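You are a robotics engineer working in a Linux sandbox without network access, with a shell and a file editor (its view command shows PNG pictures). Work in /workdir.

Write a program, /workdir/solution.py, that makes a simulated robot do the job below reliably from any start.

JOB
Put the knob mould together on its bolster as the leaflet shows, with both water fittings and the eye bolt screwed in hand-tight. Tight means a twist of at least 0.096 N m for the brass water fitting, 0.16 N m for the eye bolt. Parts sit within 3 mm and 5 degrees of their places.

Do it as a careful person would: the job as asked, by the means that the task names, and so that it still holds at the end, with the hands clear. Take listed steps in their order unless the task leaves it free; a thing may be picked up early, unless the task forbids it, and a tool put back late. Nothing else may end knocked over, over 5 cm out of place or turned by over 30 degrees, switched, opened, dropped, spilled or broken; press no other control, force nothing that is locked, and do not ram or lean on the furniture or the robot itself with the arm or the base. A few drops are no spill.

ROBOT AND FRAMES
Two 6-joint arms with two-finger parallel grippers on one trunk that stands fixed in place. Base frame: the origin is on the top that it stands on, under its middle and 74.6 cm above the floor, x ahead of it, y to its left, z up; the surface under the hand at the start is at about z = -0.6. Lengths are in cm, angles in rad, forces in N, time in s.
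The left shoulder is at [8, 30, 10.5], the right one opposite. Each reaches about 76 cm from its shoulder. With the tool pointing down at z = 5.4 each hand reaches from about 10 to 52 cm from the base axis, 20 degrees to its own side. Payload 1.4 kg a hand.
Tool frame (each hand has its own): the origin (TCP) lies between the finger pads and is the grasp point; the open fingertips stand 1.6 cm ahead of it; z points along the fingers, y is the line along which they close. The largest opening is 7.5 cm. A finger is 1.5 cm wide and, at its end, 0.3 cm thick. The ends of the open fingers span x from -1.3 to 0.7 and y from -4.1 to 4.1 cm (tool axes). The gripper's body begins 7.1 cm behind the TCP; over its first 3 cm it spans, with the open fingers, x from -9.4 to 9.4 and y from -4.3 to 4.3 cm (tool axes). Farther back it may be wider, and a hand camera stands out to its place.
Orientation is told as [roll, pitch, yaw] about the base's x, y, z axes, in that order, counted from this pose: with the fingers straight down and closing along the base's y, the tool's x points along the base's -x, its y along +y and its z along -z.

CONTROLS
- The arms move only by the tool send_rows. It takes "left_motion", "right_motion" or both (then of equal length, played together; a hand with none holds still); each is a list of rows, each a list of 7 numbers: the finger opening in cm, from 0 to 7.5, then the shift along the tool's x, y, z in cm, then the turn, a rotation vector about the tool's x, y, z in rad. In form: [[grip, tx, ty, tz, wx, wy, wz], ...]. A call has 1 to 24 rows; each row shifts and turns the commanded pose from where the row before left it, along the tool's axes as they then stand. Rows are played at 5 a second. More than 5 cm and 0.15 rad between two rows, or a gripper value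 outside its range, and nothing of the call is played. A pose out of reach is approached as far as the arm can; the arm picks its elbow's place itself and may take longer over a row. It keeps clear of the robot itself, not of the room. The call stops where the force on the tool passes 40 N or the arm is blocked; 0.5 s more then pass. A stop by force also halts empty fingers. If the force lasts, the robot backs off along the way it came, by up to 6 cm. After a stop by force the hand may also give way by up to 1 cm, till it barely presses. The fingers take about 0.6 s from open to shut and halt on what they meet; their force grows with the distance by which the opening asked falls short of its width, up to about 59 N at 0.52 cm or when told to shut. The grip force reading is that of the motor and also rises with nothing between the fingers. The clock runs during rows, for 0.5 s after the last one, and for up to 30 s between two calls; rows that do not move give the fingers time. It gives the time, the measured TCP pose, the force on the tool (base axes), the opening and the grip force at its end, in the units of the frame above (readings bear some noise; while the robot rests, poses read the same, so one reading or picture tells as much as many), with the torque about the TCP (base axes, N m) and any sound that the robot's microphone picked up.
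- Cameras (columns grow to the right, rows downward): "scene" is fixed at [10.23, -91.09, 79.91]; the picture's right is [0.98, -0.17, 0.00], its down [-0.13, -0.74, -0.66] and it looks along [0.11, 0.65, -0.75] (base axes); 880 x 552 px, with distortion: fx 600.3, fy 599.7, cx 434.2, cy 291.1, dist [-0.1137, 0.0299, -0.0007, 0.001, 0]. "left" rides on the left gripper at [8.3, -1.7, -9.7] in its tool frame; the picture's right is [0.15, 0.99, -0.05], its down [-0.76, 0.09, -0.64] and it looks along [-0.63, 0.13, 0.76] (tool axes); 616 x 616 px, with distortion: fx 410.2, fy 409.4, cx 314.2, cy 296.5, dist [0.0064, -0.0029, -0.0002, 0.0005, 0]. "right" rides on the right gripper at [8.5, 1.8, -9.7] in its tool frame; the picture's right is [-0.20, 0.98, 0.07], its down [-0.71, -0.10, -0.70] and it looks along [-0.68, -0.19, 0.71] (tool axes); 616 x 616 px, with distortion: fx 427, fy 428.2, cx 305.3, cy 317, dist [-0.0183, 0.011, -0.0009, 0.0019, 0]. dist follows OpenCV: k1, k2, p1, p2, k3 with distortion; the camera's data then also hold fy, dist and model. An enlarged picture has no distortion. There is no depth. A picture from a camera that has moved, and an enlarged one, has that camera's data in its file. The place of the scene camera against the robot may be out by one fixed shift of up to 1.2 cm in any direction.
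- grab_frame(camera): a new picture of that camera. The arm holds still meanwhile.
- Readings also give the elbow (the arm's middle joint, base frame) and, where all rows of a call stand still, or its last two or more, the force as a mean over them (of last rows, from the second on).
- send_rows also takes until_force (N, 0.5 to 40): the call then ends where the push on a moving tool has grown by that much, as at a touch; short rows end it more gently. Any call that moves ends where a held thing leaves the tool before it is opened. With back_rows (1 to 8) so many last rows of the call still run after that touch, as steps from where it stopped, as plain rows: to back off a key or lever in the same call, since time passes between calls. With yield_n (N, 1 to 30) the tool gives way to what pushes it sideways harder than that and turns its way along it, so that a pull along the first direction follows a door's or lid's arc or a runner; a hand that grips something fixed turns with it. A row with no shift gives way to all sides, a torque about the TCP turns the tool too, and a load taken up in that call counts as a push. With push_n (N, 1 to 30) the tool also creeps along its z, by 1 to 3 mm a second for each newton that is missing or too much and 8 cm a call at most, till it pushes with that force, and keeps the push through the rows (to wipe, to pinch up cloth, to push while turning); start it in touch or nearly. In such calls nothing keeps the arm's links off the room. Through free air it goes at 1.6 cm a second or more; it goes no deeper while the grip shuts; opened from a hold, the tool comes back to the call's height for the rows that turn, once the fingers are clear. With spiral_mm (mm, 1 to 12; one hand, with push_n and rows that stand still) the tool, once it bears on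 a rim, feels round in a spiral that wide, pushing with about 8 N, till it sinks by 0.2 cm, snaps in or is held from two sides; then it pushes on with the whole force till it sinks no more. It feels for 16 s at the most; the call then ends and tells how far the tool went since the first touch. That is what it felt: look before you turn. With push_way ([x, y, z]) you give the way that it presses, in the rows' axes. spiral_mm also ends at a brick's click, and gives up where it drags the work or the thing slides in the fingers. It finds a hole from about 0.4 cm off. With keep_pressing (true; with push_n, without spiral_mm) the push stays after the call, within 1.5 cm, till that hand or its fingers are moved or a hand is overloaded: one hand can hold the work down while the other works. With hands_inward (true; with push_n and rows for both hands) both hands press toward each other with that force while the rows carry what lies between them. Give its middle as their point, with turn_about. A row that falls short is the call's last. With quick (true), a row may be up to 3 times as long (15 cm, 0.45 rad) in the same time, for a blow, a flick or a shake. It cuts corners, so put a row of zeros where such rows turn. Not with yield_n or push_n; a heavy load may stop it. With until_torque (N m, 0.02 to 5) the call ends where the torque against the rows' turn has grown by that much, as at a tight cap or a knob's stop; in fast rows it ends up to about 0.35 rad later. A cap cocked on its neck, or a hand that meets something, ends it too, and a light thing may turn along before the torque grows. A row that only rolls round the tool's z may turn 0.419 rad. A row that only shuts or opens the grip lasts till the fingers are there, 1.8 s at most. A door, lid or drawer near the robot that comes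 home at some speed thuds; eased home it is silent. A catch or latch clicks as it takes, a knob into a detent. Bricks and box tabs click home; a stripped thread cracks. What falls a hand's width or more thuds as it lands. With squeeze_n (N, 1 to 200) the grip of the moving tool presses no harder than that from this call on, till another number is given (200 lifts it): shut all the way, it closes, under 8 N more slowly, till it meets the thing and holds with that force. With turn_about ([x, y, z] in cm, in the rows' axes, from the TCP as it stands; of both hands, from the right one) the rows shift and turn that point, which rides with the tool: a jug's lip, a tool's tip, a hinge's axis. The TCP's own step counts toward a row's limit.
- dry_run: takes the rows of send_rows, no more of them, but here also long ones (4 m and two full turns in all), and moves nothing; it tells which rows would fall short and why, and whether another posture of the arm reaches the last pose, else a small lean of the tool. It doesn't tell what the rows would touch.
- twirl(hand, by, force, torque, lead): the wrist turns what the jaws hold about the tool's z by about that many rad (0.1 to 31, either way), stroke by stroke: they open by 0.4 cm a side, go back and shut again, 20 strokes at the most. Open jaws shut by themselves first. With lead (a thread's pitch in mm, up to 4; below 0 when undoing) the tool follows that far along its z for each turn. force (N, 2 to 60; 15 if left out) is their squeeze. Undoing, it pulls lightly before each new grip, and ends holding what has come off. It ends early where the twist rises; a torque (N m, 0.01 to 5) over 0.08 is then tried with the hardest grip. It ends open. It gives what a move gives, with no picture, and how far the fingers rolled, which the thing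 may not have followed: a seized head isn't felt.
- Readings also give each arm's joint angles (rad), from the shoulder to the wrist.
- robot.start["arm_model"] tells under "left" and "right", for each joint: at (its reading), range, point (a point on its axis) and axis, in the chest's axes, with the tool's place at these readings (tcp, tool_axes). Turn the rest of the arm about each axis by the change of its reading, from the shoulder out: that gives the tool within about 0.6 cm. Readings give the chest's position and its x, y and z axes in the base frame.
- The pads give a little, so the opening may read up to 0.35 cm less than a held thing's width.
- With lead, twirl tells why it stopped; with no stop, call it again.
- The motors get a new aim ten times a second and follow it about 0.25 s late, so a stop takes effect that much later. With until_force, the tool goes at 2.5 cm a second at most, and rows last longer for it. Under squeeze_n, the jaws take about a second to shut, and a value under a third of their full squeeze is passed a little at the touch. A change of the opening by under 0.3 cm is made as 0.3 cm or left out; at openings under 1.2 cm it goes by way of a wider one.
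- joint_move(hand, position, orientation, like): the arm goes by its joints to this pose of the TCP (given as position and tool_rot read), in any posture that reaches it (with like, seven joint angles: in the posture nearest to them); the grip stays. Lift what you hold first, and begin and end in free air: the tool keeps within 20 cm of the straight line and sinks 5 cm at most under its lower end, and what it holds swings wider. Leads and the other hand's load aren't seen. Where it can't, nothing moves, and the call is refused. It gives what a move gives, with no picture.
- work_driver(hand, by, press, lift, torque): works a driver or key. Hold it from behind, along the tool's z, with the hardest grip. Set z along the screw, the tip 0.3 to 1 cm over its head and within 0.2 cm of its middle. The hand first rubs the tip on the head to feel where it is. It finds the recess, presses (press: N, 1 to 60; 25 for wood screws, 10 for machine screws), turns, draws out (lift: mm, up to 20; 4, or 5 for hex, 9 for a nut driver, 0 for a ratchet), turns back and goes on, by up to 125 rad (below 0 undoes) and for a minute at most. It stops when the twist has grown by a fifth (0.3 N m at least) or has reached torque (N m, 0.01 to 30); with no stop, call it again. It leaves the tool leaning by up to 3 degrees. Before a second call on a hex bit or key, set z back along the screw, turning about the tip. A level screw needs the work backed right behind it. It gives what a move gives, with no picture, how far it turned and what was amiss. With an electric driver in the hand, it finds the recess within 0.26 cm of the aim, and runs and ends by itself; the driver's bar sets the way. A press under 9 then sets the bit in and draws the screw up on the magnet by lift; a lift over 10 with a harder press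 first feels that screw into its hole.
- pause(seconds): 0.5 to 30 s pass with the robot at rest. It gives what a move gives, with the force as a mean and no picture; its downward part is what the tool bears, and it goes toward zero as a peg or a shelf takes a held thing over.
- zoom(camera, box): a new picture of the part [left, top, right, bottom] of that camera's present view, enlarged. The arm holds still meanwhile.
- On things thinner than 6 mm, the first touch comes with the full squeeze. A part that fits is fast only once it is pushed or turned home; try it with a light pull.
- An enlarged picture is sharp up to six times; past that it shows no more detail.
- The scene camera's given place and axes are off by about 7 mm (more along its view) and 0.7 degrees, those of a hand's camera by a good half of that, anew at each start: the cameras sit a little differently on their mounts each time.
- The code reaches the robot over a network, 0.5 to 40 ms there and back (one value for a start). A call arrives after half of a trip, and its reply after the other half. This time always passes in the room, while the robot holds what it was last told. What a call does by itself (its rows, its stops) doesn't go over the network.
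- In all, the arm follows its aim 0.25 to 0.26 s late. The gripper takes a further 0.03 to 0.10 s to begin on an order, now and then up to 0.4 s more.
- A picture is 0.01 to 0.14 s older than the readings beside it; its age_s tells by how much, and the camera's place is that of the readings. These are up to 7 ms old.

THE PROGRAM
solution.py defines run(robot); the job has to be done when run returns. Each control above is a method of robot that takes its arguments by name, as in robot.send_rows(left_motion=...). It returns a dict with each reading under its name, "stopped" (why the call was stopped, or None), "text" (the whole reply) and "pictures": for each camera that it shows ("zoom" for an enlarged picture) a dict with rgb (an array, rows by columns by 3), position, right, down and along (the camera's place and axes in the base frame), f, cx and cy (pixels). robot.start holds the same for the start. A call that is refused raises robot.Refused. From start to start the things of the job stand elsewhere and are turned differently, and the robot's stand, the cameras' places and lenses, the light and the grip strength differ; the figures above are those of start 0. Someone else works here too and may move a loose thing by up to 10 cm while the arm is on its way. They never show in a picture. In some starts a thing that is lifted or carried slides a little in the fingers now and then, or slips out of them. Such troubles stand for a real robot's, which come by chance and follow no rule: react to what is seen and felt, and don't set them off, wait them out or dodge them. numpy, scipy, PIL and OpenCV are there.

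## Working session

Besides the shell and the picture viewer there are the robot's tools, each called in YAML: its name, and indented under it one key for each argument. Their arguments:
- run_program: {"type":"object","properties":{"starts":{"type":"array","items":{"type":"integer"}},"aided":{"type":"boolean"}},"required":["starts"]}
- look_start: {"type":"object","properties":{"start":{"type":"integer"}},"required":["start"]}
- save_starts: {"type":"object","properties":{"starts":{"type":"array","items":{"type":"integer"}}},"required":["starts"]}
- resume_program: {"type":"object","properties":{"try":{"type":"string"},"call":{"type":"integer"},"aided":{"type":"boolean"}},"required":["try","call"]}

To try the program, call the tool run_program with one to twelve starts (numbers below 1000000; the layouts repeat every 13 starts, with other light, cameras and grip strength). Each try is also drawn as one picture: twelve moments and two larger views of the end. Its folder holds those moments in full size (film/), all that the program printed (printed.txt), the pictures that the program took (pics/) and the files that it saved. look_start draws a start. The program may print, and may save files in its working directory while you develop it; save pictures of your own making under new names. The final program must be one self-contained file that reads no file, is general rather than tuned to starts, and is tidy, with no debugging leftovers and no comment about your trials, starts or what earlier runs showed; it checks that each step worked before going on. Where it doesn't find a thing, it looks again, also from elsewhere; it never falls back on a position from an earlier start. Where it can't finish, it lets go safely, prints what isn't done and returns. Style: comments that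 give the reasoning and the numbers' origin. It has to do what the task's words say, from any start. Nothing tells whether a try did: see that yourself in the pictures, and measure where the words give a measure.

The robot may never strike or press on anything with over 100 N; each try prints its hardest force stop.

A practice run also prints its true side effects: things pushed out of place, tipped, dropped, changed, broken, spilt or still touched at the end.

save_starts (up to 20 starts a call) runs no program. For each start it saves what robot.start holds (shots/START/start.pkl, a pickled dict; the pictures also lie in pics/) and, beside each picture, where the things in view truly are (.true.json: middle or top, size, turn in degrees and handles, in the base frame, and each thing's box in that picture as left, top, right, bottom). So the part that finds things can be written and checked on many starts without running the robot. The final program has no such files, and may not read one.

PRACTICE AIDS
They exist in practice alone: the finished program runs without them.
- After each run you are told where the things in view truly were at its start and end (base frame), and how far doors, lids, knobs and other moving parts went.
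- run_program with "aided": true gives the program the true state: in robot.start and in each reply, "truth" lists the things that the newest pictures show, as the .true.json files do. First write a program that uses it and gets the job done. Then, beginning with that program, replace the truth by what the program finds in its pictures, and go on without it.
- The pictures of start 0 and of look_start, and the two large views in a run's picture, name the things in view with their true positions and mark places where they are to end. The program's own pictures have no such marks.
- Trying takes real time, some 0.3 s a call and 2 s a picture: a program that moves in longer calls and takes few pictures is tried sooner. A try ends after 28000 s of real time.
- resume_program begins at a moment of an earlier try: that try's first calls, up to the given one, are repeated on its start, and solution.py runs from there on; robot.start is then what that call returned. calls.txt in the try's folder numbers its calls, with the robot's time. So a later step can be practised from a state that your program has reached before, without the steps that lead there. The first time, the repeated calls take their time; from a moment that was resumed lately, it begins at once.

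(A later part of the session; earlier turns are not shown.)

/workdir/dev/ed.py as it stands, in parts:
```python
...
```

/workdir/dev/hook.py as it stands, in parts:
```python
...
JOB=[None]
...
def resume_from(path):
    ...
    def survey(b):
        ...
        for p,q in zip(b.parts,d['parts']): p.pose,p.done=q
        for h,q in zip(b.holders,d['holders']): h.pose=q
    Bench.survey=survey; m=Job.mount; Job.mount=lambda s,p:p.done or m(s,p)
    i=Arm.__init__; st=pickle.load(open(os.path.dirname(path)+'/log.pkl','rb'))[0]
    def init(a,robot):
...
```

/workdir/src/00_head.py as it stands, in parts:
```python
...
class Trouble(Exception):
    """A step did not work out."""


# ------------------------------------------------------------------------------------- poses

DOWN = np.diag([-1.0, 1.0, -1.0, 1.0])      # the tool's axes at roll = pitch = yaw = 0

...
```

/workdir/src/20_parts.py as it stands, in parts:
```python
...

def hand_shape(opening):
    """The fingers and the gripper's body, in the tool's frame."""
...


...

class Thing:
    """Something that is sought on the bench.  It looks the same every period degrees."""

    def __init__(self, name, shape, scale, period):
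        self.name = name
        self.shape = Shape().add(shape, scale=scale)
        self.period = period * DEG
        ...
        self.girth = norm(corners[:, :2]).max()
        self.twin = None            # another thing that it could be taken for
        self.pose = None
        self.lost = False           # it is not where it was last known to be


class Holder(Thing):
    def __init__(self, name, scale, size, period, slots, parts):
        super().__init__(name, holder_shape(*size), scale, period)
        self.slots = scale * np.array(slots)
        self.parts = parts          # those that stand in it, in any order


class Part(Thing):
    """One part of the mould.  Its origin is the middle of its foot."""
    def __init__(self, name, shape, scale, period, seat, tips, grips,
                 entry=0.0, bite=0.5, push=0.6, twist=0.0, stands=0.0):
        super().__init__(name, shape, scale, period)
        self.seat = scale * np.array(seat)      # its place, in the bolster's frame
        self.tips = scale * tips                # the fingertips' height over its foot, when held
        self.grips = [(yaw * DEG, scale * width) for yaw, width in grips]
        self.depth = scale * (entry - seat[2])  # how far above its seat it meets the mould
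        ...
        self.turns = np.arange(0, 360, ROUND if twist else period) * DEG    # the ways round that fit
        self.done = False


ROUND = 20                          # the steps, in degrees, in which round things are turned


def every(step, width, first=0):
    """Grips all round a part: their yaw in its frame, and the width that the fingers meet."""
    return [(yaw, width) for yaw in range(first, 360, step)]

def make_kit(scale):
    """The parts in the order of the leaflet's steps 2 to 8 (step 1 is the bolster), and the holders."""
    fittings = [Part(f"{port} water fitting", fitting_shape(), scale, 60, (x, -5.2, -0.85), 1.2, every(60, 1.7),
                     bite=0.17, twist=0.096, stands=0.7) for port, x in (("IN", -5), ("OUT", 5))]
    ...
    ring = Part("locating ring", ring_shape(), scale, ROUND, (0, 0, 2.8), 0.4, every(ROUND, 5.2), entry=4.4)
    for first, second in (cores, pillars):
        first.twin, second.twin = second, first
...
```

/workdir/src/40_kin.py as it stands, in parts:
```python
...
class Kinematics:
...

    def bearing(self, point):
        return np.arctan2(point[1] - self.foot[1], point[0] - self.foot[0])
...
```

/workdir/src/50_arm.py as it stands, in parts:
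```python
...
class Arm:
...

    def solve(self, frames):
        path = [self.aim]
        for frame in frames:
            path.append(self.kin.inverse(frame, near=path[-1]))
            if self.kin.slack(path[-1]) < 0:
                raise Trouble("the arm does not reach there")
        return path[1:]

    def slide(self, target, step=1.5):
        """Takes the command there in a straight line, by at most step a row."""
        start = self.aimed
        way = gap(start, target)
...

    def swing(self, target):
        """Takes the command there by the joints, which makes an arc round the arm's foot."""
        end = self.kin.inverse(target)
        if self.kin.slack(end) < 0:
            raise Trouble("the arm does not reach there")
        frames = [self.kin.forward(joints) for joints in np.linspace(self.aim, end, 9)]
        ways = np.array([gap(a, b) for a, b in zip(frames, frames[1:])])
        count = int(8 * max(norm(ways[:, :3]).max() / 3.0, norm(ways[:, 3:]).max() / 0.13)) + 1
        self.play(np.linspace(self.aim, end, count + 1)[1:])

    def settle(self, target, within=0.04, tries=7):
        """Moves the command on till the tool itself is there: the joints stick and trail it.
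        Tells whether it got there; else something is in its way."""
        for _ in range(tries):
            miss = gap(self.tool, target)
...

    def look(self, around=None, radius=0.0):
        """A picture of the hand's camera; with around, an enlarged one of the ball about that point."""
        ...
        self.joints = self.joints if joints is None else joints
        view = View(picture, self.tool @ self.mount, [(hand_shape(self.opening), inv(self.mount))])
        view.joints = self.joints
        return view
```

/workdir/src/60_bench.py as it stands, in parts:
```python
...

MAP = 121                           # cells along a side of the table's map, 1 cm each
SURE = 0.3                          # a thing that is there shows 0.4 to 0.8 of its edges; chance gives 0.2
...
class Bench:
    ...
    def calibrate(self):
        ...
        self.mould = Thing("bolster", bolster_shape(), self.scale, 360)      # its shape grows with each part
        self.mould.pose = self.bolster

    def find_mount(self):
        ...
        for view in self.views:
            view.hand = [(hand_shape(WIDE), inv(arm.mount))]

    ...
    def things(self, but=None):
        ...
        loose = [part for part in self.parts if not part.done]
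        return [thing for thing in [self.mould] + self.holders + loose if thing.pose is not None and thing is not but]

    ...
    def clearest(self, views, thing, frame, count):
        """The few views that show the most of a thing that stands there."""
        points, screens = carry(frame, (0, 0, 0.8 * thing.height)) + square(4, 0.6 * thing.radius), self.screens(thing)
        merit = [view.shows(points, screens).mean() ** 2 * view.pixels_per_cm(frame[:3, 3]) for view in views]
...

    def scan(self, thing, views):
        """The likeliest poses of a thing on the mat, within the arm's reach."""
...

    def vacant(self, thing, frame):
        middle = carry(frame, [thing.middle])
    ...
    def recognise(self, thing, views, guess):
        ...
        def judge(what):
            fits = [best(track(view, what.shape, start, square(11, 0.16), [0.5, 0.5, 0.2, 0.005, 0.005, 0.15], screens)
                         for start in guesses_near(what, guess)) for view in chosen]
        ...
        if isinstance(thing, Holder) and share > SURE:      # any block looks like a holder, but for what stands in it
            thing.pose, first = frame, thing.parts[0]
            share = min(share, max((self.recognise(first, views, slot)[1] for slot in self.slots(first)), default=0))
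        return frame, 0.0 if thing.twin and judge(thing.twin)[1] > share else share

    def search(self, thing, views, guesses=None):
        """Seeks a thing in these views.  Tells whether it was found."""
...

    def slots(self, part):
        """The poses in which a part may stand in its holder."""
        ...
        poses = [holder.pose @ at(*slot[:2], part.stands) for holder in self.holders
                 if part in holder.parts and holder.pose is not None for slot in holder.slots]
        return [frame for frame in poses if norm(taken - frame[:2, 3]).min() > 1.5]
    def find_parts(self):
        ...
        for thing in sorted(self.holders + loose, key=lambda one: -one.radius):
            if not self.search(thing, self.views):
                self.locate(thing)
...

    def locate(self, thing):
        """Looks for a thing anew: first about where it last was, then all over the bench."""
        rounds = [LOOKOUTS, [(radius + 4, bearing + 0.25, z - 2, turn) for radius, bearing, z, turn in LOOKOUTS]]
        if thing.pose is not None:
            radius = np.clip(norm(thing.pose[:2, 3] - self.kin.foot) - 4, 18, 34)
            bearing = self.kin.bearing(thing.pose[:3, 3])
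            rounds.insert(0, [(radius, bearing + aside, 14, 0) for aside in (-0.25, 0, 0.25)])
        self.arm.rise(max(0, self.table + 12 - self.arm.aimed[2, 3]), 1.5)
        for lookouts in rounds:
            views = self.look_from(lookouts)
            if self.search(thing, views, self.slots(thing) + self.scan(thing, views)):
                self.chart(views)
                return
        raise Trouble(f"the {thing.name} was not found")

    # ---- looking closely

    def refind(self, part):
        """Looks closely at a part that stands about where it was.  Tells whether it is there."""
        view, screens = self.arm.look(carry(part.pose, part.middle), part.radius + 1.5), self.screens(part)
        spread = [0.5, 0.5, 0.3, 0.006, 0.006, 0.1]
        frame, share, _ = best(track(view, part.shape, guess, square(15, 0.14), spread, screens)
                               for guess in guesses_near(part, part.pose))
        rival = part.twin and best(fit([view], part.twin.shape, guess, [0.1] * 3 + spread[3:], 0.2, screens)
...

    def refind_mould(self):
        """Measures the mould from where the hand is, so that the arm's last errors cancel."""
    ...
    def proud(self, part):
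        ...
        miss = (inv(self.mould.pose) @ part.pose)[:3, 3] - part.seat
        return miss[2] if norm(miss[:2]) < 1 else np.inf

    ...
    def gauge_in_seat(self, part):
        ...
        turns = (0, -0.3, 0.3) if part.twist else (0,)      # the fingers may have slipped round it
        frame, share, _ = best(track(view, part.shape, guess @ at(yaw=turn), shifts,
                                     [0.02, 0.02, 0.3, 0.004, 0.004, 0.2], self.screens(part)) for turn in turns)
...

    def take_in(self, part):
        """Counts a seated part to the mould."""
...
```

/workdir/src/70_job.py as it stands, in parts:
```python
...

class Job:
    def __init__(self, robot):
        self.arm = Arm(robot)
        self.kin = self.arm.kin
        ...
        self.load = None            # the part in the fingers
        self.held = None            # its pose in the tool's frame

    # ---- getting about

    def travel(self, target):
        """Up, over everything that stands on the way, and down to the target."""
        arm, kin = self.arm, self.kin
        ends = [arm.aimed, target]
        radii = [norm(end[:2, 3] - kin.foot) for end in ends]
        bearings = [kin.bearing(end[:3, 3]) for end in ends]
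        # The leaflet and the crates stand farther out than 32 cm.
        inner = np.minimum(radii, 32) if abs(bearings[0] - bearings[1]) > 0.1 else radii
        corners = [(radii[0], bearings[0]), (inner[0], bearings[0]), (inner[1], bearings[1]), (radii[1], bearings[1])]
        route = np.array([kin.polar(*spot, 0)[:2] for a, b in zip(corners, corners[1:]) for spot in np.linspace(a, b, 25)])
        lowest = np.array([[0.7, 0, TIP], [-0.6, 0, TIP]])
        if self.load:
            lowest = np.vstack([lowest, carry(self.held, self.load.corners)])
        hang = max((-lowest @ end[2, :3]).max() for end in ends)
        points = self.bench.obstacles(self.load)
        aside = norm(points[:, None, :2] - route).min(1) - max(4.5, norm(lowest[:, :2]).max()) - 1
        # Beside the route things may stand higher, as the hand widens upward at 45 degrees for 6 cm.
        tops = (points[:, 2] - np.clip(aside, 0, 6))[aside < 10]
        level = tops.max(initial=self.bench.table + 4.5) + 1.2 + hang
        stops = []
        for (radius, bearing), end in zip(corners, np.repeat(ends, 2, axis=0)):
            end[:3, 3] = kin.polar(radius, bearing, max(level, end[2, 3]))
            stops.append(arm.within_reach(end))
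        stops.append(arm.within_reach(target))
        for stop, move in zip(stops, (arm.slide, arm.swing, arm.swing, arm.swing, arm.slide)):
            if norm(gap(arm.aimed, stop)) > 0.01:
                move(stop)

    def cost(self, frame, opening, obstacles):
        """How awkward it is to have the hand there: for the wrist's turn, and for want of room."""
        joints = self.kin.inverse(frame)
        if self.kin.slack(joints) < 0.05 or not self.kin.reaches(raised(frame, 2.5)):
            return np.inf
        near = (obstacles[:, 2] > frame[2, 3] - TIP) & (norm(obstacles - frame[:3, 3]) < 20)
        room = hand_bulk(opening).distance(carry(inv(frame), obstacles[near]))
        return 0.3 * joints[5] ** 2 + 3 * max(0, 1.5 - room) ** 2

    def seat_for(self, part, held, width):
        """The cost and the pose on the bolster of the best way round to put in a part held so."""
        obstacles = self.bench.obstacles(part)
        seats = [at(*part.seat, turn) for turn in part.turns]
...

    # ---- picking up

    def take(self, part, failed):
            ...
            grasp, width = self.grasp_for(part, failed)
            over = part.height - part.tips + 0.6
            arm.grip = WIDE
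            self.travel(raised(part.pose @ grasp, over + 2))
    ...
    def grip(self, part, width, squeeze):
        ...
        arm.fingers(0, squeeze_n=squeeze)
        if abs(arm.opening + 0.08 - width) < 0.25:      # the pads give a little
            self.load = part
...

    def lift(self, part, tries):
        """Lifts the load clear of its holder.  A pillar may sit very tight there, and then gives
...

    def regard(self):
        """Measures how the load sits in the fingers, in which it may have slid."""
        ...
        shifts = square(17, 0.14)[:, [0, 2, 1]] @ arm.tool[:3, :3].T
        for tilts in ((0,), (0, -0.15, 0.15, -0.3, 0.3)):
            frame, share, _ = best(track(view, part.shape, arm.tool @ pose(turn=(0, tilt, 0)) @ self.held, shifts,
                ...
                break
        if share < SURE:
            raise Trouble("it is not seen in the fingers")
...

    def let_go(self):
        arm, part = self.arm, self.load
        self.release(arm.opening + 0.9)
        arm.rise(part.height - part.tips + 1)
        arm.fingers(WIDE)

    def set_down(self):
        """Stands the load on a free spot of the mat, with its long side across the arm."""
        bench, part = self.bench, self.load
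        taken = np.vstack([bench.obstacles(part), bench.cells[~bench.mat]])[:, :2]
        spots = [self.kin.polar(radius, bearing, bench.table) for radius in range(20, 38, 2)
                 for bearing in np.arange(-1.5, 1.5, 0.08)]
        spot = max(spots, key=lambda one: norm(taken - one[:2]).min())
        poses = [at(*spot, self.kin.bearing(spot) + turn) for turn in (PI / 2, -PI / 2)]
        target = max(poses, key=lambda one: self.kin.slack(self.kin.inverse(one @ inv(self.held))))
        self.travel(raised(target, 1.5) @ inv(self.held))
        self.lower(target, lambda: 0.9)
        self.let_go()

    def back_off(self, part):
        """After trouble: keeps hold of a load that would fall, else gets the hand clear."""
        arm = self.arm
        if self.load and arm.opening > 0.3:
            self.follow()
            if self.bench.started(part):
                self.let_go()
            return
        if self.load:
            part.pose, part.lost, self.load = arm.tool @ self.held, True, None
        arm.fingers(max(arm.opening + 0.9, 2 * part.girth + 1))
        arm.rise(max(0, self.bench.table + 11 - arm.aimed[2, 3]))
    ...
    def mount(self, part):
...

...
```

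View /workdir/v/a.png

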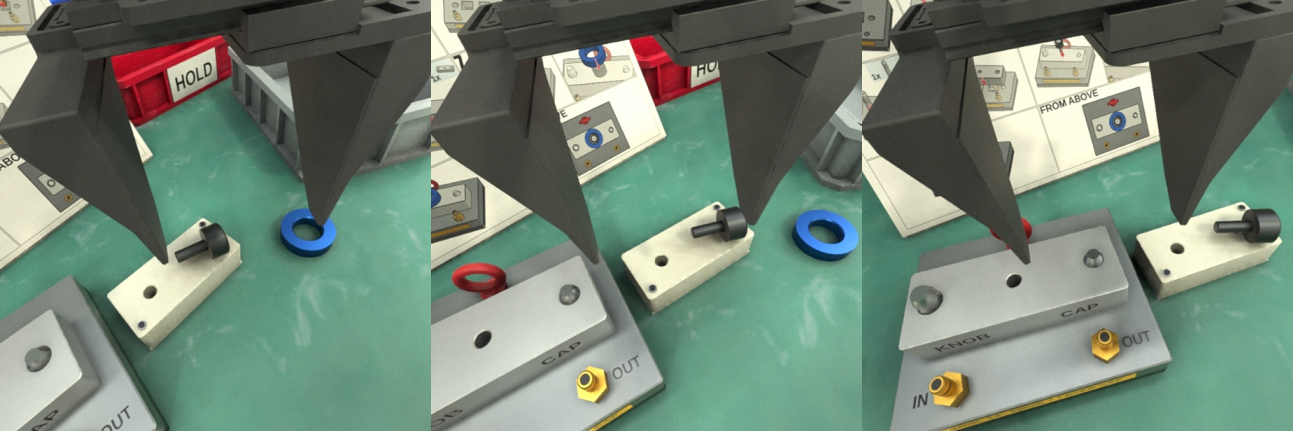

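```bash
cd /workdir; cp -r src /tmp/src_021; python - <<'E'
import sys,re; sys.path.insert(0,'dev')
from ed import *
def between(p,a,b,new):
    p='src/'+p; s=open(p).read(); i=s.index(a); j=s.index(b,i); open(p,'w').write(s[:i]+new+s[j:])
open('dev/ed.py','a').write('''def between(p,a,b,new):
    p='/workdir/src/'+p; s=open(p).read(); i=s.index(a); j=s.index(b,i); open(p,'w').write(s[:i]+new+s[j:])
''')
between('20_parts.py','def hand_shape','class Thing','''def fingers_shape(opening):
    levels = [[(x, opening / 2 + y, z) for x in (0.7, back) for y in (0, thickness)]
              for back, thickness, z in ((-0.55, 0.3, 1.5), (-2.9, 0.8, -1.25), (-7, 2.7, -5.6))]
    shape = Shape()
    for finger in (np.array(levels), np.array(levels) * (1, -1, 1)):
        shape.block(finger[:2]).block(finger[1:])
    return shape


# The gripper's body and the camera on its bracket, in the tool's frame.  With the fingertips on
# the table, the one touches it at a lean of 36 degrees and the other at 51 degrees.
BODY = Shape().block([oblong(5.2, 6.5, z, -4.2) for z in (-5.4, -14)])
BULK = Shape().add(BODY).block([oblong(half, 2.5, z, half, 1.8) for half, z in ((4.4, -9.3), (5.2, -11.2), (5.2, -14))])


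''')
sub('20_parts.py','''    def __init__(self, name, shape, scale, period):
''','''    def __init__(self, name, shape, scale, period, lies=()):
''')
sub('20_parts.py','''    """Something that is sought on the bench.  It looks the same every period degrees."""
''','''    """Something that is sought on the bench.  It looks the same every period degrees.

    lies: how it may lie after a fall, each as its tilt and its turn about its own axis, in degrees.
    """
''')
sub('20_parts.py','''        self.twin = None  ''','''        self.rests = []             # its poses on a level top, standing and lying along x
        for frame in [at()] + [at(yaw=PI / 2) @ pose(turn=(tilt * DEG, 0, 0)) @ at(yaw=turn * DEG) for tilt, turn in lies]:
            self.rests.append(at(*-carry(frame, self.middle)[:2], -carry(frame, corners)[:, 2].min()) @ frame)
        self.twin = None  ''')
sub('20_parts.py','''        self.lost = False           # it is not where it was last known to be
''','''        self.lost = False           # it is not where it was last known to be
        self.fallen = False         # it may not be upright any more

    def spread(self):
        """How far its true pose may be from a guess."""
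        return [0.5] * 3 + [0.12] * 3 if self.fallen else [0.5, 0.5, 0.25, 0.006, 0.006, 0.12]

    def seen_at(self, frame):
        self.pose = frame if tilt_of(frame) > 0.07 else at(*frame[:3, 3], yaw_of(frame))
        self.lost = False
''')
sub('20_parts.py','''                 entry=0.0, bite=0.5, push=0.6, twist=0.0, stands=0.0):
        super().__init__(name, shape, scale, period)
''','''                 entry=0.0, bite=0.5, push=0.6, twist=0.0, stands=0.0, waist=0.0, lies=()):
        super().__init__(name, shape, scale, period, lies)
''')
sub('20_parts.py','''        self.grips = [''','''        self.waist = scale * waist              # how far from its foot it is taken when it lies
        self.grips = [''')
between('20_parts.py','    fittings = [Part(','    for first, second','''    side, head = (90, 0), (180, 0)
    fittings = [Part(f"{port} water fitting", fitting_shape(), scale, 60, (x, -5.2, -0.85), 1.2, every(60, 1.7),
                     bite=0.17, twist=0.096, stands=0.7, waist=1.45, lies=[side])
                for port, x in (("IN", -5), ("OUT", 5))]
    eye_bolt = Part("eye bolt", eye_bolt_shape(), scale, 180, (0, 5.2, -1.27), 2.2, every(180, 0.8),
                    bite=0.17, twist=0.16, stands=1.85, waist=3.5, lies=[(100, 0)])
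    cores = [Part("round core", core_shape(True), scale, 90, (-2.5, 0, -2.2), 2.65, every(30, 2.5, 15),
                  waist=1.75, lies=[side, head]),
             Part("oblong core", core_shape(False), scale, 180, (2.5, 0, -2.2), 2.65,
                  every(180, 2.6) + every(180, 1.5, 90), waist=1.75, lies=[side, (90, 90)])]
    pillars = [Part(f"{kind} pillar", pillar_shape(radius, length), scale, ROUND, (x, 0, -2.15), 2.8,
                    every(ROUND, 2 * radius), stands=0.3, waist=3.6, lies=[side])
               for kind, radius, length, x in (("thick", 0.8, 6.4, -5.8), ("thin", 0.65, 5.7, 5.8))]
    plate = Part("cavity plate", plate_shape(), scale, 360, (0, 0, 0), 1.0, every(180, 5.5), entry=4.25, bite=1.3)
    # The bush is a press fit from the hole's mouth on.
    bush = Part("sprue bush", bush_shape(), scale, ROUND, (0, 0, 0.1), 3.15, every(ROUND, 2.8),
                entry=2.8, push=2.5, stands=0.4, waist=3.4, lies=[side, head])
    ring = Part("locating ring", ring_shape(), scale, ROUND, (0, 0, 2.8), 0.4, every(ROUND, 5.2), entry=4.4)
''')
sub('50_arm.py','''        view = View(picture, self.tool @ self.mount, [(hand_shape(self.opening), inv(self.mount))])
''','''        view = View(picture, self.tool @ self.mount, self.hand())
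''')
sub('50_arm.py','''    def look(self''','''    def hand(self):
        """What hides part of every picture."""
        return [(shape, inv(self.mount)) for shape in (fingers_shape(self.opening), BODY)]

    def look(self''')
sub('60_bench.py','view.hand = [(hand_shape(WIDE), inv(arm.mount))]','view.hand = arm.hand()')
between('50_arm.py','    def solve','    def slide','''    def solve(self, frames):
        path = [self.aim]
        for frame in frames:
            joints = self.kin.inverse(frame, near=path[-1])
            if self.kin.slack(joints) < min(0, self.kin.slack(self.aim)):
                raise Trouble("the arm does not reach there")
            rows = int(norm(gap(self.kin.forward(path[-1]), frame)[3:]) / 0.14) + 1     # a row may turn by 0.15
            path.extend(np.linspace(path[-1], joints, rows + 1)[1:])
        return path[1:]

''')
between('50_arm.py','    def swing','    def settle','''    def swing(self, target):
        """Takes the command there in an arc round the arm's foot.  The hand turns as it would with
        all joints going evenly, so the wrist stays in its range."""
        kin, end = self.kin, self.kin.inverse(target)
        if kin.slack(end) < 0:
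            raise Trouble("the arm does not reach there")
        spots = [(kin.radius(point), kin.bearing(point), point[2]) for point in (self.aimed[:3, 3], target[:3, 3])]
        count = int(max(norm(gap(self.aimed, target)[:3]) / 2.7, np.abs(end - self.aim).max() / 0.12)) + 2
        frames = [kin.forward(joints) for joints in np.linspace(self.aim, end, count)]
        for frame, spot in zip(frames, np.linspace(*spots, count)):
            frame[:3, 3] = kin.polar(*spot)
        self.play(self.solve([self.within_reach(frame) for frame in frames[1:]]))

''')
sub('40_kin.py','''    def bearing(self''','''    def radius(self, point):
        return norm(point[:2] - self.foot)

    def bearing(self''')

between('60_bench.py','    def scan(','    def vacant','''    def ground(self, points, but=None):
        """The height of the level top under each point: the table's, or that of a large block."""
        heights = np.full(len(points), self.table)
        for thing in self.things(but):
            local = carry(inv(thing.pose), points)[:, :2]
            for corners in thing.shape.corners:
                low, high = corners.min(0), corners.max(0)
                if high[0] - low[0] > 8:
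                    over = ((local > low[:2]) & (local < high[:2])).all(1)
                    heights[over] = np.maximum(heights[over], thing.pose[2, 3] + high[2])
        return heights

    def scan(self, thing, views, about, within):
        """The likeliest poses of a thing within so many cm of a point, on the mat or on a block."""
        slop = thing.radius / 10
        side = 12 * 1.4 * slop
        tiles = square(int(2 * within / side) + 2, side)
        bare, found = self.cells[self.mat], []
        for tile in tiles[norm(tiles) < within + side / 2] + (*about[:2], self.table):
            shifts = square(12, side / 12)
            heights = self.ground(tile + shifts, thing)
            for height in np.unique(heights):
                # The parts' pictures on the leaflet have no mat around them.
                if heights.max() == self.table and (norm(bare - tile) < side + 1).sum() < 0.3 * (side + 1) ** 2:
                    continue
                chosen, level = self.clearest(views, thing, at(*tile[:2], height), 2), shifts[heights == height]
                for rest in thing.rests[:None if thing.fallen else 1] if chosen else ():
                    for yaw in np.arange(0, (thing.period if abs(rest[2, 2]) > 0.9 else 2 * PI) - 0.15, 0.2):
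                        frame = at(*tile[:2], height, yaw) @ rest
                        scores = np.mean([view.likeness(thing.shape.seen_from(carry(inv(frame), view.eye[:3, 3])),
                                                        frame, level, slop) for view in chosen], axis=0)
                        found.append((scores.max(), at(*level[scores.argmax()]) @ frame))
        poses, middles = [], np.zeros((0, 3))
        for _, frame in sorted(found, key=lambda match: -match[0])[:300]:
            middle = carry(frame, thing.middle)
            if (norm(middles - middle) < thing.radius).sum() < 2 + 3 * thing.fallen and self.vacant(thing, frame):
                poses.append(frame)
                middles = np.vstack([middles, middle])
        return poses[:10 + 10 * thing.fallen]

''')
sub('60_bench.py','[0.5, 0.5, 0.2, 0.005, 0.005, 0.15]','thing.spread()')
sub('60_bench.py','points, screens = carry(frame, (0, 0, 0.8 * thing.height)) + square(4, 0.6 * thing.radius), self.screens(thing)',
 '''points = carry(frame, thing.middle) + (0, 0, 0.3 * thing.height) + square(4, 0.6 * thing.radius)
        screens = self.screens(thing)''')
between('60_bench.py','    def search(','    def slots','''    def search(self, thing, views, guesses):
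        """Seeks a thing near these poses.  Tells whether it was found."""
        was = thing.pose
        frame, share = max((self.recognise(thing, views, guess) for guess in guesses),
                           key=lambda found: found[1], default=(None, 0))
        thing.pose, thing.lost = was, True
        if share > SURE:
            thing.seen_at(frame)
        return share > SURE

''')
sub('60_bench.py','''        return [thing for thing in [self.mould] + self.holders + loose if thing.pose is not None and thing is not but]''',
'''        return [thing for thing in [self.mould] + self.holders + loose if not thing.lost and thing is not but]''')
sub('20_parts.py','self.lost = False           # it is not where it was last known to be','self.lost = True            # it has to be looked for')
sub('60_bench.py','''            thing.pose, first = frame, thing.parts[0]
''','''            thing.seen_at(frame)
            first = thing.parts[0]
''')
sub('60_bench.py','if part in holder.parts and holder.pose is not None for','if part in holder.parts for')
sub('60_bench.py','        self.mould.pose = self.bolster\n','        self.mould.seen_at(self.bolster)\n')
sub('60_bench.py','if not self.search(thing, self.views):','if not self.search(thing, self.views, self.scan(thing, self.views, self.kin.foot, REACH)):')
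sub('60_bench.py','MAP = 121 ','REACH = 48                          # the hand gets down to the table this far from the arm\'s foot\nMAP = 121 ')
between('60_bench.py','    def locate(','    # ---- looking closely','''    def locate(self, thing):
        """Looks for a thing anew: first about where it last was, then all over the bench."""
        kin = self.kin
        farther = [(radius + 5, bearing + 0.2, z - 2, turn) for radius, bearing, z, turn in LOOKOUTS]
        rounds = [(LOOKOUTS, kin.foot, REACH), (farther, kin.foot, REACH)]
        if thing.pose is not None:
            last = thing.pose[:3, 3]
            radius, bearing = np.clip(kin.radius(last), 20, 33), kin.bearing(last)
            ahead = [(radius - 2, bearing + aside, 14, 0) for aside in (-0.25, 0, 0.25)]
            across = [(radius + 2, bearing - 0.1 * way, 13, 1.3 * way) for way in (-1, 1)]
            rounds.insert(0, (ahead + across, last, 16))
        self.arm.rise(max(0, self.table + 12 - self.arm.aimed[2, 3]), 1.5)
        for lookouts, about, within in rounds:
            views = self.look_from(lookouts)
            guesses = self.slots(thing) + self.scan(thing, views, about, within)
            if thing.fallen:
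                guesses += [raised(self.mould.pose @ at(*thing.seat), z) for z in np.arange(0, thing.depth, 0.6)]
            if self.search(thing, views, guesses):
                self.chart(views)
                return
        raise Lost(f"the {thing.name} was not found")

''')
sub('00_head.py','''    """A step did not work out."""
''','''    """A step did not work out."""


class Lost(Trouble):
    """A thing is nowhere to be seen, so it is no use trying again."""
''')
between('60_bench.py','        spread = [0.5, 0.5, 0.3, 0.006','    def refind_mould','''        frame, share, _ = best(track(view, part.shape, guess, square(15, 0.14), part.spread(), screens)
                               for guess in guesses_near(part, part.pose))
        rival = part.twin and best(fit([view], part.twin.shape, guess, [0.1] * 3 + part.spread()[3:], 0.2, screens)
                                   for guess in guesses_near(part.twin, frame))[1]
        if share < max(SURE, rival or 0):
            return False
        part.seen_at(frame)
        return True

''')
sub('60_bench.py','return miss[2] if norm(miss[:2]) < 1 else np.inf','return miss[2] if norm(miss[:2]) < 1 and tilt_of(part.pose) < 0.3 else np.inf')
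between('60_bench.py','        frame, share, _ = best(track(view, part.shape, guess @ at(yaw=turn)','    def take_in','''        for play in (0.02, 0.15):       # the less it may be off to the side, the surer is its height
            spread = [play, play, 0.3, play / 5, play / 5, 0.2]
            frame, share, _ = best(track(view, part.shape, guess @ at(yaw=turn), shifts, spread, self.screens(part))
                                   for turn in turns)
            if share > 1.3 * SURE:
                break
        if share > SURE:
            part.pose = frame
        return share > SURE

''')

between('70_job.py','    def travel','    # ---- picking up','''    def travel(self, target):
        """Up, over everything that stands on the way, and down to the target."""
        arm, kin, table = self.arm, self.kin, self.bench.table
        ends = [arm.aimed, target]
        radii = [kin.radius(end[:3, 3]) for end in ends]
        bearings = [kin.bearing(end[:3, 3]) for end in ends]
        # The leaflet and the crates stand farther out than 32 cm; within 18 the hand has no room to turn.
        inner = np.clip(radii, 18, 32) if norm(gap(*ends) * (1, 1, 0, 9, 9, 9)) > 4 else radii
        corners = [(radii[0], bearings[0]), (inner[0], bearings[0]), (inner[1], bearings[1]), (radii[1], bearings[1])]
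        route = np.array([kin.polar(*spot, 0)[:2] for a, b in zip(corners, corners[1:]) for spot in np.linspace(a, b, 25)])
        lowest = np.array([[0.7, 0, TIP], [-0.6, 0, TIP]])
        if self.load:
            lowest = np.vstack([lowest, carry(self.held, self.load.corners)])
        hang = max((-lowest @ end[2, :3]).max() for end in ends)
        points = self.bench.obstacles(self.load)
        aside = norm(points[:, None, :2] - route).min(1) - max(4.5, norm(lowest[:, :2]).max()) - 1
        # Beside the route things may stand higher, as the hand widens upward at 45 degrees for 6 cm.
        tops = (points[:, 2] - np.clip(aside, 0, 6))[aside < 10]
        level = tops.max(initial=table + 4.5) + 1.2 + hang
        if any(aslant(end) for end in ends):
            level = max(level, table + 11.5)
        stops = []
        for (radius, bearing), end in zip(corners, np.repeat(ends, 2, axis=0)):
            end[:3, 3] = kin.polar(radius, bearing, max(level, end[2, 3]))
            stops.append(arm.within_reach(end))
        stops.append(arm.within_reach(target))
        for stop in stops:
            if norm(gap(arm.aimed, stop)) > 0.01:
                arm.swing(stop)

    def cost(self, frame, fingers, obstacles):
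        """How awkward it is to have the hand there: for the wrist's turn, and for want of room."""
        joints = self.kin.inverse(frame)
        if self.kin.slack(joints) < 0.05 or not self.kin.reaches(raised(frame, 2.5)):
            return np.inf
        near = obstacles[norm(obstacles - frame[:3, 3]) < 20]
        local, corners = carry(inv(frame), near), carry(frame, np.vstack(BULK.corners))
        body = min(BULK.distance(local), (corners[:, 2] - self.bench.ground(corners, self.load)).min())
        room = min(body, fingers.distance(local[near[:, 2] > frame[2, 3] - TIP]))
        return 0.3 * joints[5] ** 2 + 3 * max(0, 1.5 - room) ** 2 + HOPELESS * (body < 0.3)

    def seat_for(self, part, held, width):
        """The cost and the pose on the bolster of the best way round to put in a part held so."""
        obstacles, fingers = self.bench.obstacles(part), fingers_shape(width + 0.8)
        seats = [at(*part.seat, turn) for turn in part.turns]
        short = (part.depth - 2 * part.bite) * aslant(inv(held))
        costs = [self.cost(raised(self.bench.mould.pose @ seat @ inv(held), short), fingers, obstacles) for seat in seats]
        return min(costs), seats[np.argmin(costs)]

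    def grasp_for(self, part, failed):
        """The best pose of the tool in the part's frame, and the width that the fingers meet.
        It keeps away from the grasps that have failed."""
        obstacles, choices = self.bench.obstacles(part), []
        lying = tilt_of(part.pose) > 0.5
        for yaw, width in part.level_grips() if lying else part.grips:
            fingers = fingers_shape(width + 1.6)
            for lean in np.arange(-PI, PI, 0.05) if lying else np.arange(0, 0.61, 0.1):
                if lying:
                    grasp = hand_at((0, 0, part.waist), yaw, lean) @ at(-0.1, 0, 0.25 - TIP)
                else:
                    grasp = hand_at((0, 0, part.tips + 0.67 * np.sin(lean)), yaw, lean) @ at(z=-TIP)
                if tilt_of(part.pose @ grasp @ DOWN) < 1.1:
                    cost = self.cost(part.pose @ grasp, fingers, obstacles) + (20 if part.twist else 5) * abs(lean)
                    cost += sum(5 * max(0, 1 - norm(gap(grasp, other)[3:])) for other in failed)
                    choices.append((cost, grasp, width))
        least, choice = np.inf, None
        for cost, grasp, width in sorted(choices, key=lambda one: one[0]):
            if cost < least and not self.bench.started(part):
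                cost += min(self.seat_for(part, inv(grasp), width)[0], HOPELESS / 2)
            if cost < least:
                least, choice = cost, (grasp, width)
        if choice is None:
            raise Trouble("it is out of reach")
        return choice

''')
sub('70_job.py','''

class Job:''','''HOPELESS = 100                      # the cost of a pose in which the hand's body touches something


def aslant(tool):
    """Whether the hand leans so far that it can only start a part, and has to take it anew then."""
    return tilt_of(tool @ DOWN) > 0.45


class Job:''')
sub('20_parts.py','''        self.done = False
''','''        self.done = False

    def level_grips(self):
        """The two grips that close level across it where it lies."""
        x, y = np.cross((0, 0, 1), self.pose[:3, 2]) @ self.pose[:3, :2]
        yaw = np.arctan2(-x, y)
        section = self.shape.edges[np.abs(self.shape.edges[:, 2] - self.waist) < 0.4, :2]
        return [(yaw + turn, np.ptp(section @ (-np.sin(yaw), np.cos(yaw)))) for turn in (0, PI)]
''')
sub('70_job.py','''            over = part.height - part.tips + 0.6
''','''            over = carry(part.pose, part.corners)[:, 2].max() + 0.6 + TIP - (part.pose @ grasp)[2, 3]
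''')
sub('70_job.py','width) < 0.25: ','width) < 0.35: ')
between('70_job.py','    def lift','    def regard','''    def lift(self):
        """Lifts the load clear of its holder.  A pillar may sit very tight there, and then gives
        way only to a steady pull, by about 2 mm a minute."""
        arm, slid = self.arm, 0.0
        clear = arm.tool[2, 3] + 2.8
        for _ in range(300):
            before = arm.tool[2, 3]
            left, spare = clear + slid - before, self.pull + arm.force[2]
            if left < 0:
                return
            if spare > 3 and gap(arm.tool, arm.aimed)[2] < 5.5:
                arm.rise(min(spare / 10, max(left + 0.6, 1)), 0.5)
            else:
                arm.wait(10)
            rose = arm.tool[2, 3] - before
            if rose > 0.15 and arm.force[2] < -15 and spare < 12:       # too fast for the pillar: the pads slid
                self.held, slid, self.pull = at(z=rose) @ self.held, slid + rose, max(self.pull - 1.5, 18)
            if slid > 1.5:
                break
        self.let_go()
        raise Trouble("it has not come free yet")

''')
sub('70_job.py','''        self.held = None            # its pose in the tool's frame
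''','''        self.held = None            # its pose in the tool's frame
        self.pull = 27.0            # N on a part that sticks; the pads slide at 25 to 40 N
''')
between('70_job.py','        for tilts in ((0,)','        if share < SURE:','''        tilted = [pose(turn=(0, tilt, 0)) @ self.held for tilt in (-0.15, 0.15, -0.3, 0.3)]
        for guesses in ([self.held], guesses_near(part, self.held) + tilted):
            frame, share, _ = best(track(view, part.shape, arm.tool @ held, shifts, [0.2, 0.2, 0.2, 0.04, 0.04, 0.05])
                                   for held in guesses)
            if share > 1.5 * SURE:
                break
''')
between('70_job.py','    def let_go','    def back_off','''    def let_go(self):
        arm, part = self.arm, self.load
        self.release(arm.opening + 0.9)
        arm.rise(carry(part.pose, part.corners)[:, 2].max() + 1 + TIP - arm.tool[2, 3])
        arm.fingers(WIDE)

    def set_down(self):
        """Puts the load on a free spot of the mat, as upright as can be, and lengthwise across the
        arm: so it can be taken from either end."""
        bench, part = self.bench, self.load
        obstacles, fingers = bench.obstacles(part), fingers_shape(WIDE)
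        taken = np.vstack([obstacles, bench.cells[~bench.mat]])[:, :2]
        spots = [self.kin.polar(radius, bearing, bench.table) for radius in range(18, 38, 2)
                 for bearing in np.arange(-1.6, 1.4, 0.08)]
        spot = max(spots, key=lambda one: norm(taken - one[:2]).min())
        poses = [at(*spot, self.kin.bearing(spot) + turn) @ rest for turn in (PI / 2, -PI / 2) for rest in self.rests()]
        target = min(poses, key=lambda one: self.cost(one @ inv(self.held), fingers, obstacles) + 20 * tilt_of(one))
        self.travel(raised(target, 1.5) @ inv(self.held))
        self.lower(target, lambda: 0.7)
        self.let_go()

    def rests(self):
        """The ways in which the load stays put on the mat, with the fingers closing level."""
        part = self.load
        lying = [part.rests[1] @ at(yaw=turn - yaw_of(inv(self.held))) for turn in (PI / 2, -PI / 2) if part.waist]
        return lying if part.stands else lying + part.rests[:1]

''')
sub('70_job.py','''            part.pose, part.lost, self.load = arm.tool @ self.held, True, None
''','''            part.pose, self.load = arm.tool @ self.held, None
            part.lost = part.fallen = True
''')
between('70_job.py','        for tries in range(7)','    def withdraw','''        for _ in range(10):
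            try:
                if part.lost:
                    bench.locate(part)
                if not self.load:
                    self.take(part, failed)
                if not bench.started(part):
                    self.lift()
                    self.regard()
                    cost, seat = self.seat_for(part, self.held, self.arm.opening)
                    if cost >= HOPELESS:
                        self.set_down()
                        continue
                    self.start(part, seat)
                home = not aslant(self.arm.tool)
                if home and part.twist:
                    self.screw(part)
                elif home:
                    self.push_home(part)
                self.let_go()
                part.lost = part.fallen = not bench.gauge_in_seat(part)
                if home and not part.lost and bench.proud(part) < 0.2:
                    bench.take_in(part)
                    return
            except Lost:
                raise
            except Trouble as trouble:
                print(f"The {part.name}: {trouble}.")
                self.back_off(part)
        raise Trouble(f"the {part.name} could not be seated")

''')
E
cat > dev/mk.sh <<'E'
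#!/bin/bash
# mk.sh [RUN CALL] [extra files]: dev solution
cd /workdir; cat src/*.py dev/hook.py > solution.py
if [ -n "$1" ] && [ "$1" != - ]; then printf "resume_from('/workdir/runs/%s/s%04d.pkl')\n" $1 $2 >> solution.py; fi
shift; shift; for f in "$@"; do echo "$f" >> solution.py; done
python -c "import ast;ast.parse(open('/workdir/solution.py').read())"
E
chmod +x dev/mk.sh; dev/mk.sh 021_start10 906; python - <<'E'
import sys; sys.path.insert(0,'/workdir/dev')
from lib import *
P,H=make_kit(1.0)
for p in P[1:]:
    if len(p.rests)>1: p.pose=p.rests[1]; print(p.name,to_six(p.pose)[:3].round(2),np.round(p.level_grips(),2).tolist())
E
```

```text
OUT water fitting [-1.7   0.    0.85] [[-1.57, 1.96], [1.57, 1.96]]
eye bolt [-2.61  0.    1.28] [[-1.57, 3.57], [1.57, 3.57]]
round core [-1.9  0.   1.5] [[-1.57, 3.0], [1.57, 3.0]]
oblong core [-1.9  0.   1.5] [[-1.57, 3.0], [1.57, 3.0]]
thick pillar [-3.2  0.   0.8] [[-1.57, 1.6], [1.57, 1.6]]
thin pillar [-2.85  0.    0.65] [[-1.57, 1.3], [1.57, 1.3]]
sprue bush [-2.15  0.    1.4 ] [[-1.57, 2.8], [1.57, 2.8]]
```

resume_program:
  try: "021_start10"
  call: 906
  aided: true

```text
start 10: the program ran to its end; ended at 1534 s after 12 calls; force stops 0; side effects: none; picture: runs/023_start10/film.png
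truly, at the start (base frame, cm): thick guide pillar middle [24.1, -5.4, 3.5], turned -84.0 degrees; thin guide pillar middle [30.2, -4.7, 3.1], turned -84.0 degrees; round knob core middle [44.5, 4.1, 1.8], turned -64.0 degrees; oblong cap core middle [42.4, -1.6, 1.8], turned 43.0 degrees; cavity plate middle [19.5, -42.7, 1.3], turned -101.0 degrees; sprue bush middle [35.9, -35.9, 2.5], turned -84.0 degrees; locating ring middle [32.3, -51.6, 0.6], turned -92.0 degrees; brass water fitting middle [29.5, 1.3, 2.3], turned -84.0 degrees; brass water fitting middle [23.5, 0.7, 2.3], turned -84.0 degrees; eye bolt middle [36.5, -41.6, 4.5], turned -84.0 degrees; crate middle [37.4, 36.7, 3.6], turned 3.0 degrees; crate middle [67.5, 29.1, 5.9], turned -84.0 degrees; crate middle [46.4, -71.5, 3.6], turned -22.0 degrees; mould bolster middle [34.5, -22.5, 1.7], turned -88.0 degrees
truly, at the end (base frame, cm): thick guide pillar middle [34.2, -16.6, 4.5], turned -110.0 degrees; thin guide pillar middle [34.7, -28.4, 4.1], turned 164.0 degrees; cavity plate middle [34.5, -22.5, 4.9], turned -88.0 degrees; sprue bush middle [35.9, -35.9, 2.5], turned -84.0 degrees; locating ring middle [32.3, -51.6, 0.6], turned -92.0 degrees; brass water fitting middle [29.4, -27.8, 4.3], turned -68.0 degrees; brass water fitting middle [29.0, -17.7, 4.3], turned -48.0 degrees; eye bolt middle [39.8, -22.3, 4.9], turned 77.0 degrees; crate middle [37.4, 36.7, 3.6], turned 3.0 degrees; mould bolster middle [34.5, -22.5, 1.7], turned -88.0 degrees; leaflet middle [59.9, -25.6, 12.3], turned -77.0 degrees; crate middle [67.5, 29.1, 5.9], turned -84.0 degrees; crate middle [46.4, -71.5, 3.6], turned -22.0 degrees
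CRASH operands could not be broadcast together with shapes (0,) (2,)
```

```bash
cd /workdir; python - <<'E'
import sys,re; sys.path.insert(0,'dev')
from ed import *
sub('dev/hook.py',"""        for h,q in zip(b.holders,d['holders']): h.pose=q
""","""        for h,q in zip(b.holders,d['holders']): h.pose=q
        for t in b.parts+b.holders+[b.mould]: t.lost=False
""")
open('dev/hook.py','a').write('''def drop_test(names=None,quick=True,seed=0,upto=14):
    left={}; play=Arm.play
    def p(a,path,**k):
        j=JOB[0]
        if j.load and 'travel' in CTX and (names is None or j.load.name.split()[0] in names):
            n=left.setdefault(j.load.name,np.random.RandomState(seed+int(j.bench.scale*1e6)+len(left)).randint(2,upto))
            left[j.load.name]=n-len(path)
            if 0<n<=len(path):
                play(a,list(path[:n])); a.grip=min(a.opening+.5,7.5); play(a,[a.aim]*2); a.grip=0; play(a,[a.aim]*3); log('DROP at',a.tool[:3,3]); raise Trouble('test drop')
        return play(a,path,**k)
    Arm.play=p; m=Job.mount
    def mount(s,part):
        try: m(s,part)
        except Trouble as e:
            builtins.print('FAILED',e); log('FAILED',e)
            if s.load: s.set_down()
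    Job.mount=mount
    global print
    def print(*a):
        log('PRINT',*a)
        if 'test drop' not in a[0]: builtins.print(*a)
    if quick:
        def screw(s,part):
            s.arm.roll(max(s.arm.roll_room(1)-.1,0),PITCH,until_torque=.08,squeeze_n=15); s.follow(); part.seat[2]+=s.bench.proud(part)
        Job.screw=screw
''')
E
dev/mk.sh 021_start10 906
```

```text
(no output)
```

resume_program:
  try: "021_start10"
  call: 906
  aided: true

```text
start 10: the program ran to its end; ended at 1620 s after 108 calls; force stops 0; side effects: none; picture: runs/024_start10/film.png
truly, at the start (base frame, cm): thick guide pillar middle [24.1, -5.4, 3.5], turned -84.0 degrees; thin guide pillar middle [30.2, -4.7, 3.1], turned -84.0 degrees; round knob core middle [44.5, 4.1, 1.8], turned -64.0 degrees; oblong cap core middle [42.4, -1.6, 1.8], turned 43.0 degrees; cavity plate middle [19.5, -42.7, 1.3], turned -101.0 degrees; sprue bush middle [35.9, -35.9, 2.5], turned -84.0 degrees; locating ring middle [32.3, -51.6, 0.6], turned -92.0 degrees; brass water fitting middle [29.5, 1.3, 2.3], turned -84.0 degrees; brass water fitting middle [23.5, 0.7, 2.3], turned -84.0 degrees; eye bolt middle [36.5, -41.6, 4.5], turned -84.0 degrees; crate middle [37.4, 36.7, 3.6], turned 3.0 degrees; crate middle [67.5, 29.1, 5.9], turned -84.0 degrees; crate middle [46.4, -71.5, 3.6], turned -22.0 degrees; mould bolster middle [34.5, -22.5, 1.7], turned -88.0 degrees
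truly, at the end (base frame, cm): thick guide pillar middle [34.2, -16.6, 4.5], turned -110.0 degrees; thin guide pillar middle [34.7, -28.4, 4.1], turned 164.0 degrees; cavity plate middle [34.5, -22.5, 4.9], turned -87.0 degrees; sprue bush middle [34.5, -22.5, 5.9], turned -67.0 degrees; locating ring middle [34.4, -22.5, 7.0], turned -140.0 degrees; brass water fitting middle [29.4, -27.8, 4.3], turned -68.0 degrees; brass water fitting middle [29.0, -17.7, 4.3], turned -48.0 degrees; eye bolt middle [39.8, -22.3, 4.9], turned 77.0 degrees; crate middle [37.4, 36.7, 3.6], turned 3.0 degrees; mould bolster middle [34.5, -22.5, 1.7], turned -88.0 degrees; crate middle [67.5, 29.1, 5.9], turned -84.0 degrees; leaflet middle [59.9, -25.6, 12.3], turned -77.0 degrees
The mould is put together.
```

```bash
cd /workdir; dev/mk.sh - - "drop_test()"
```

```text
(no output)
```

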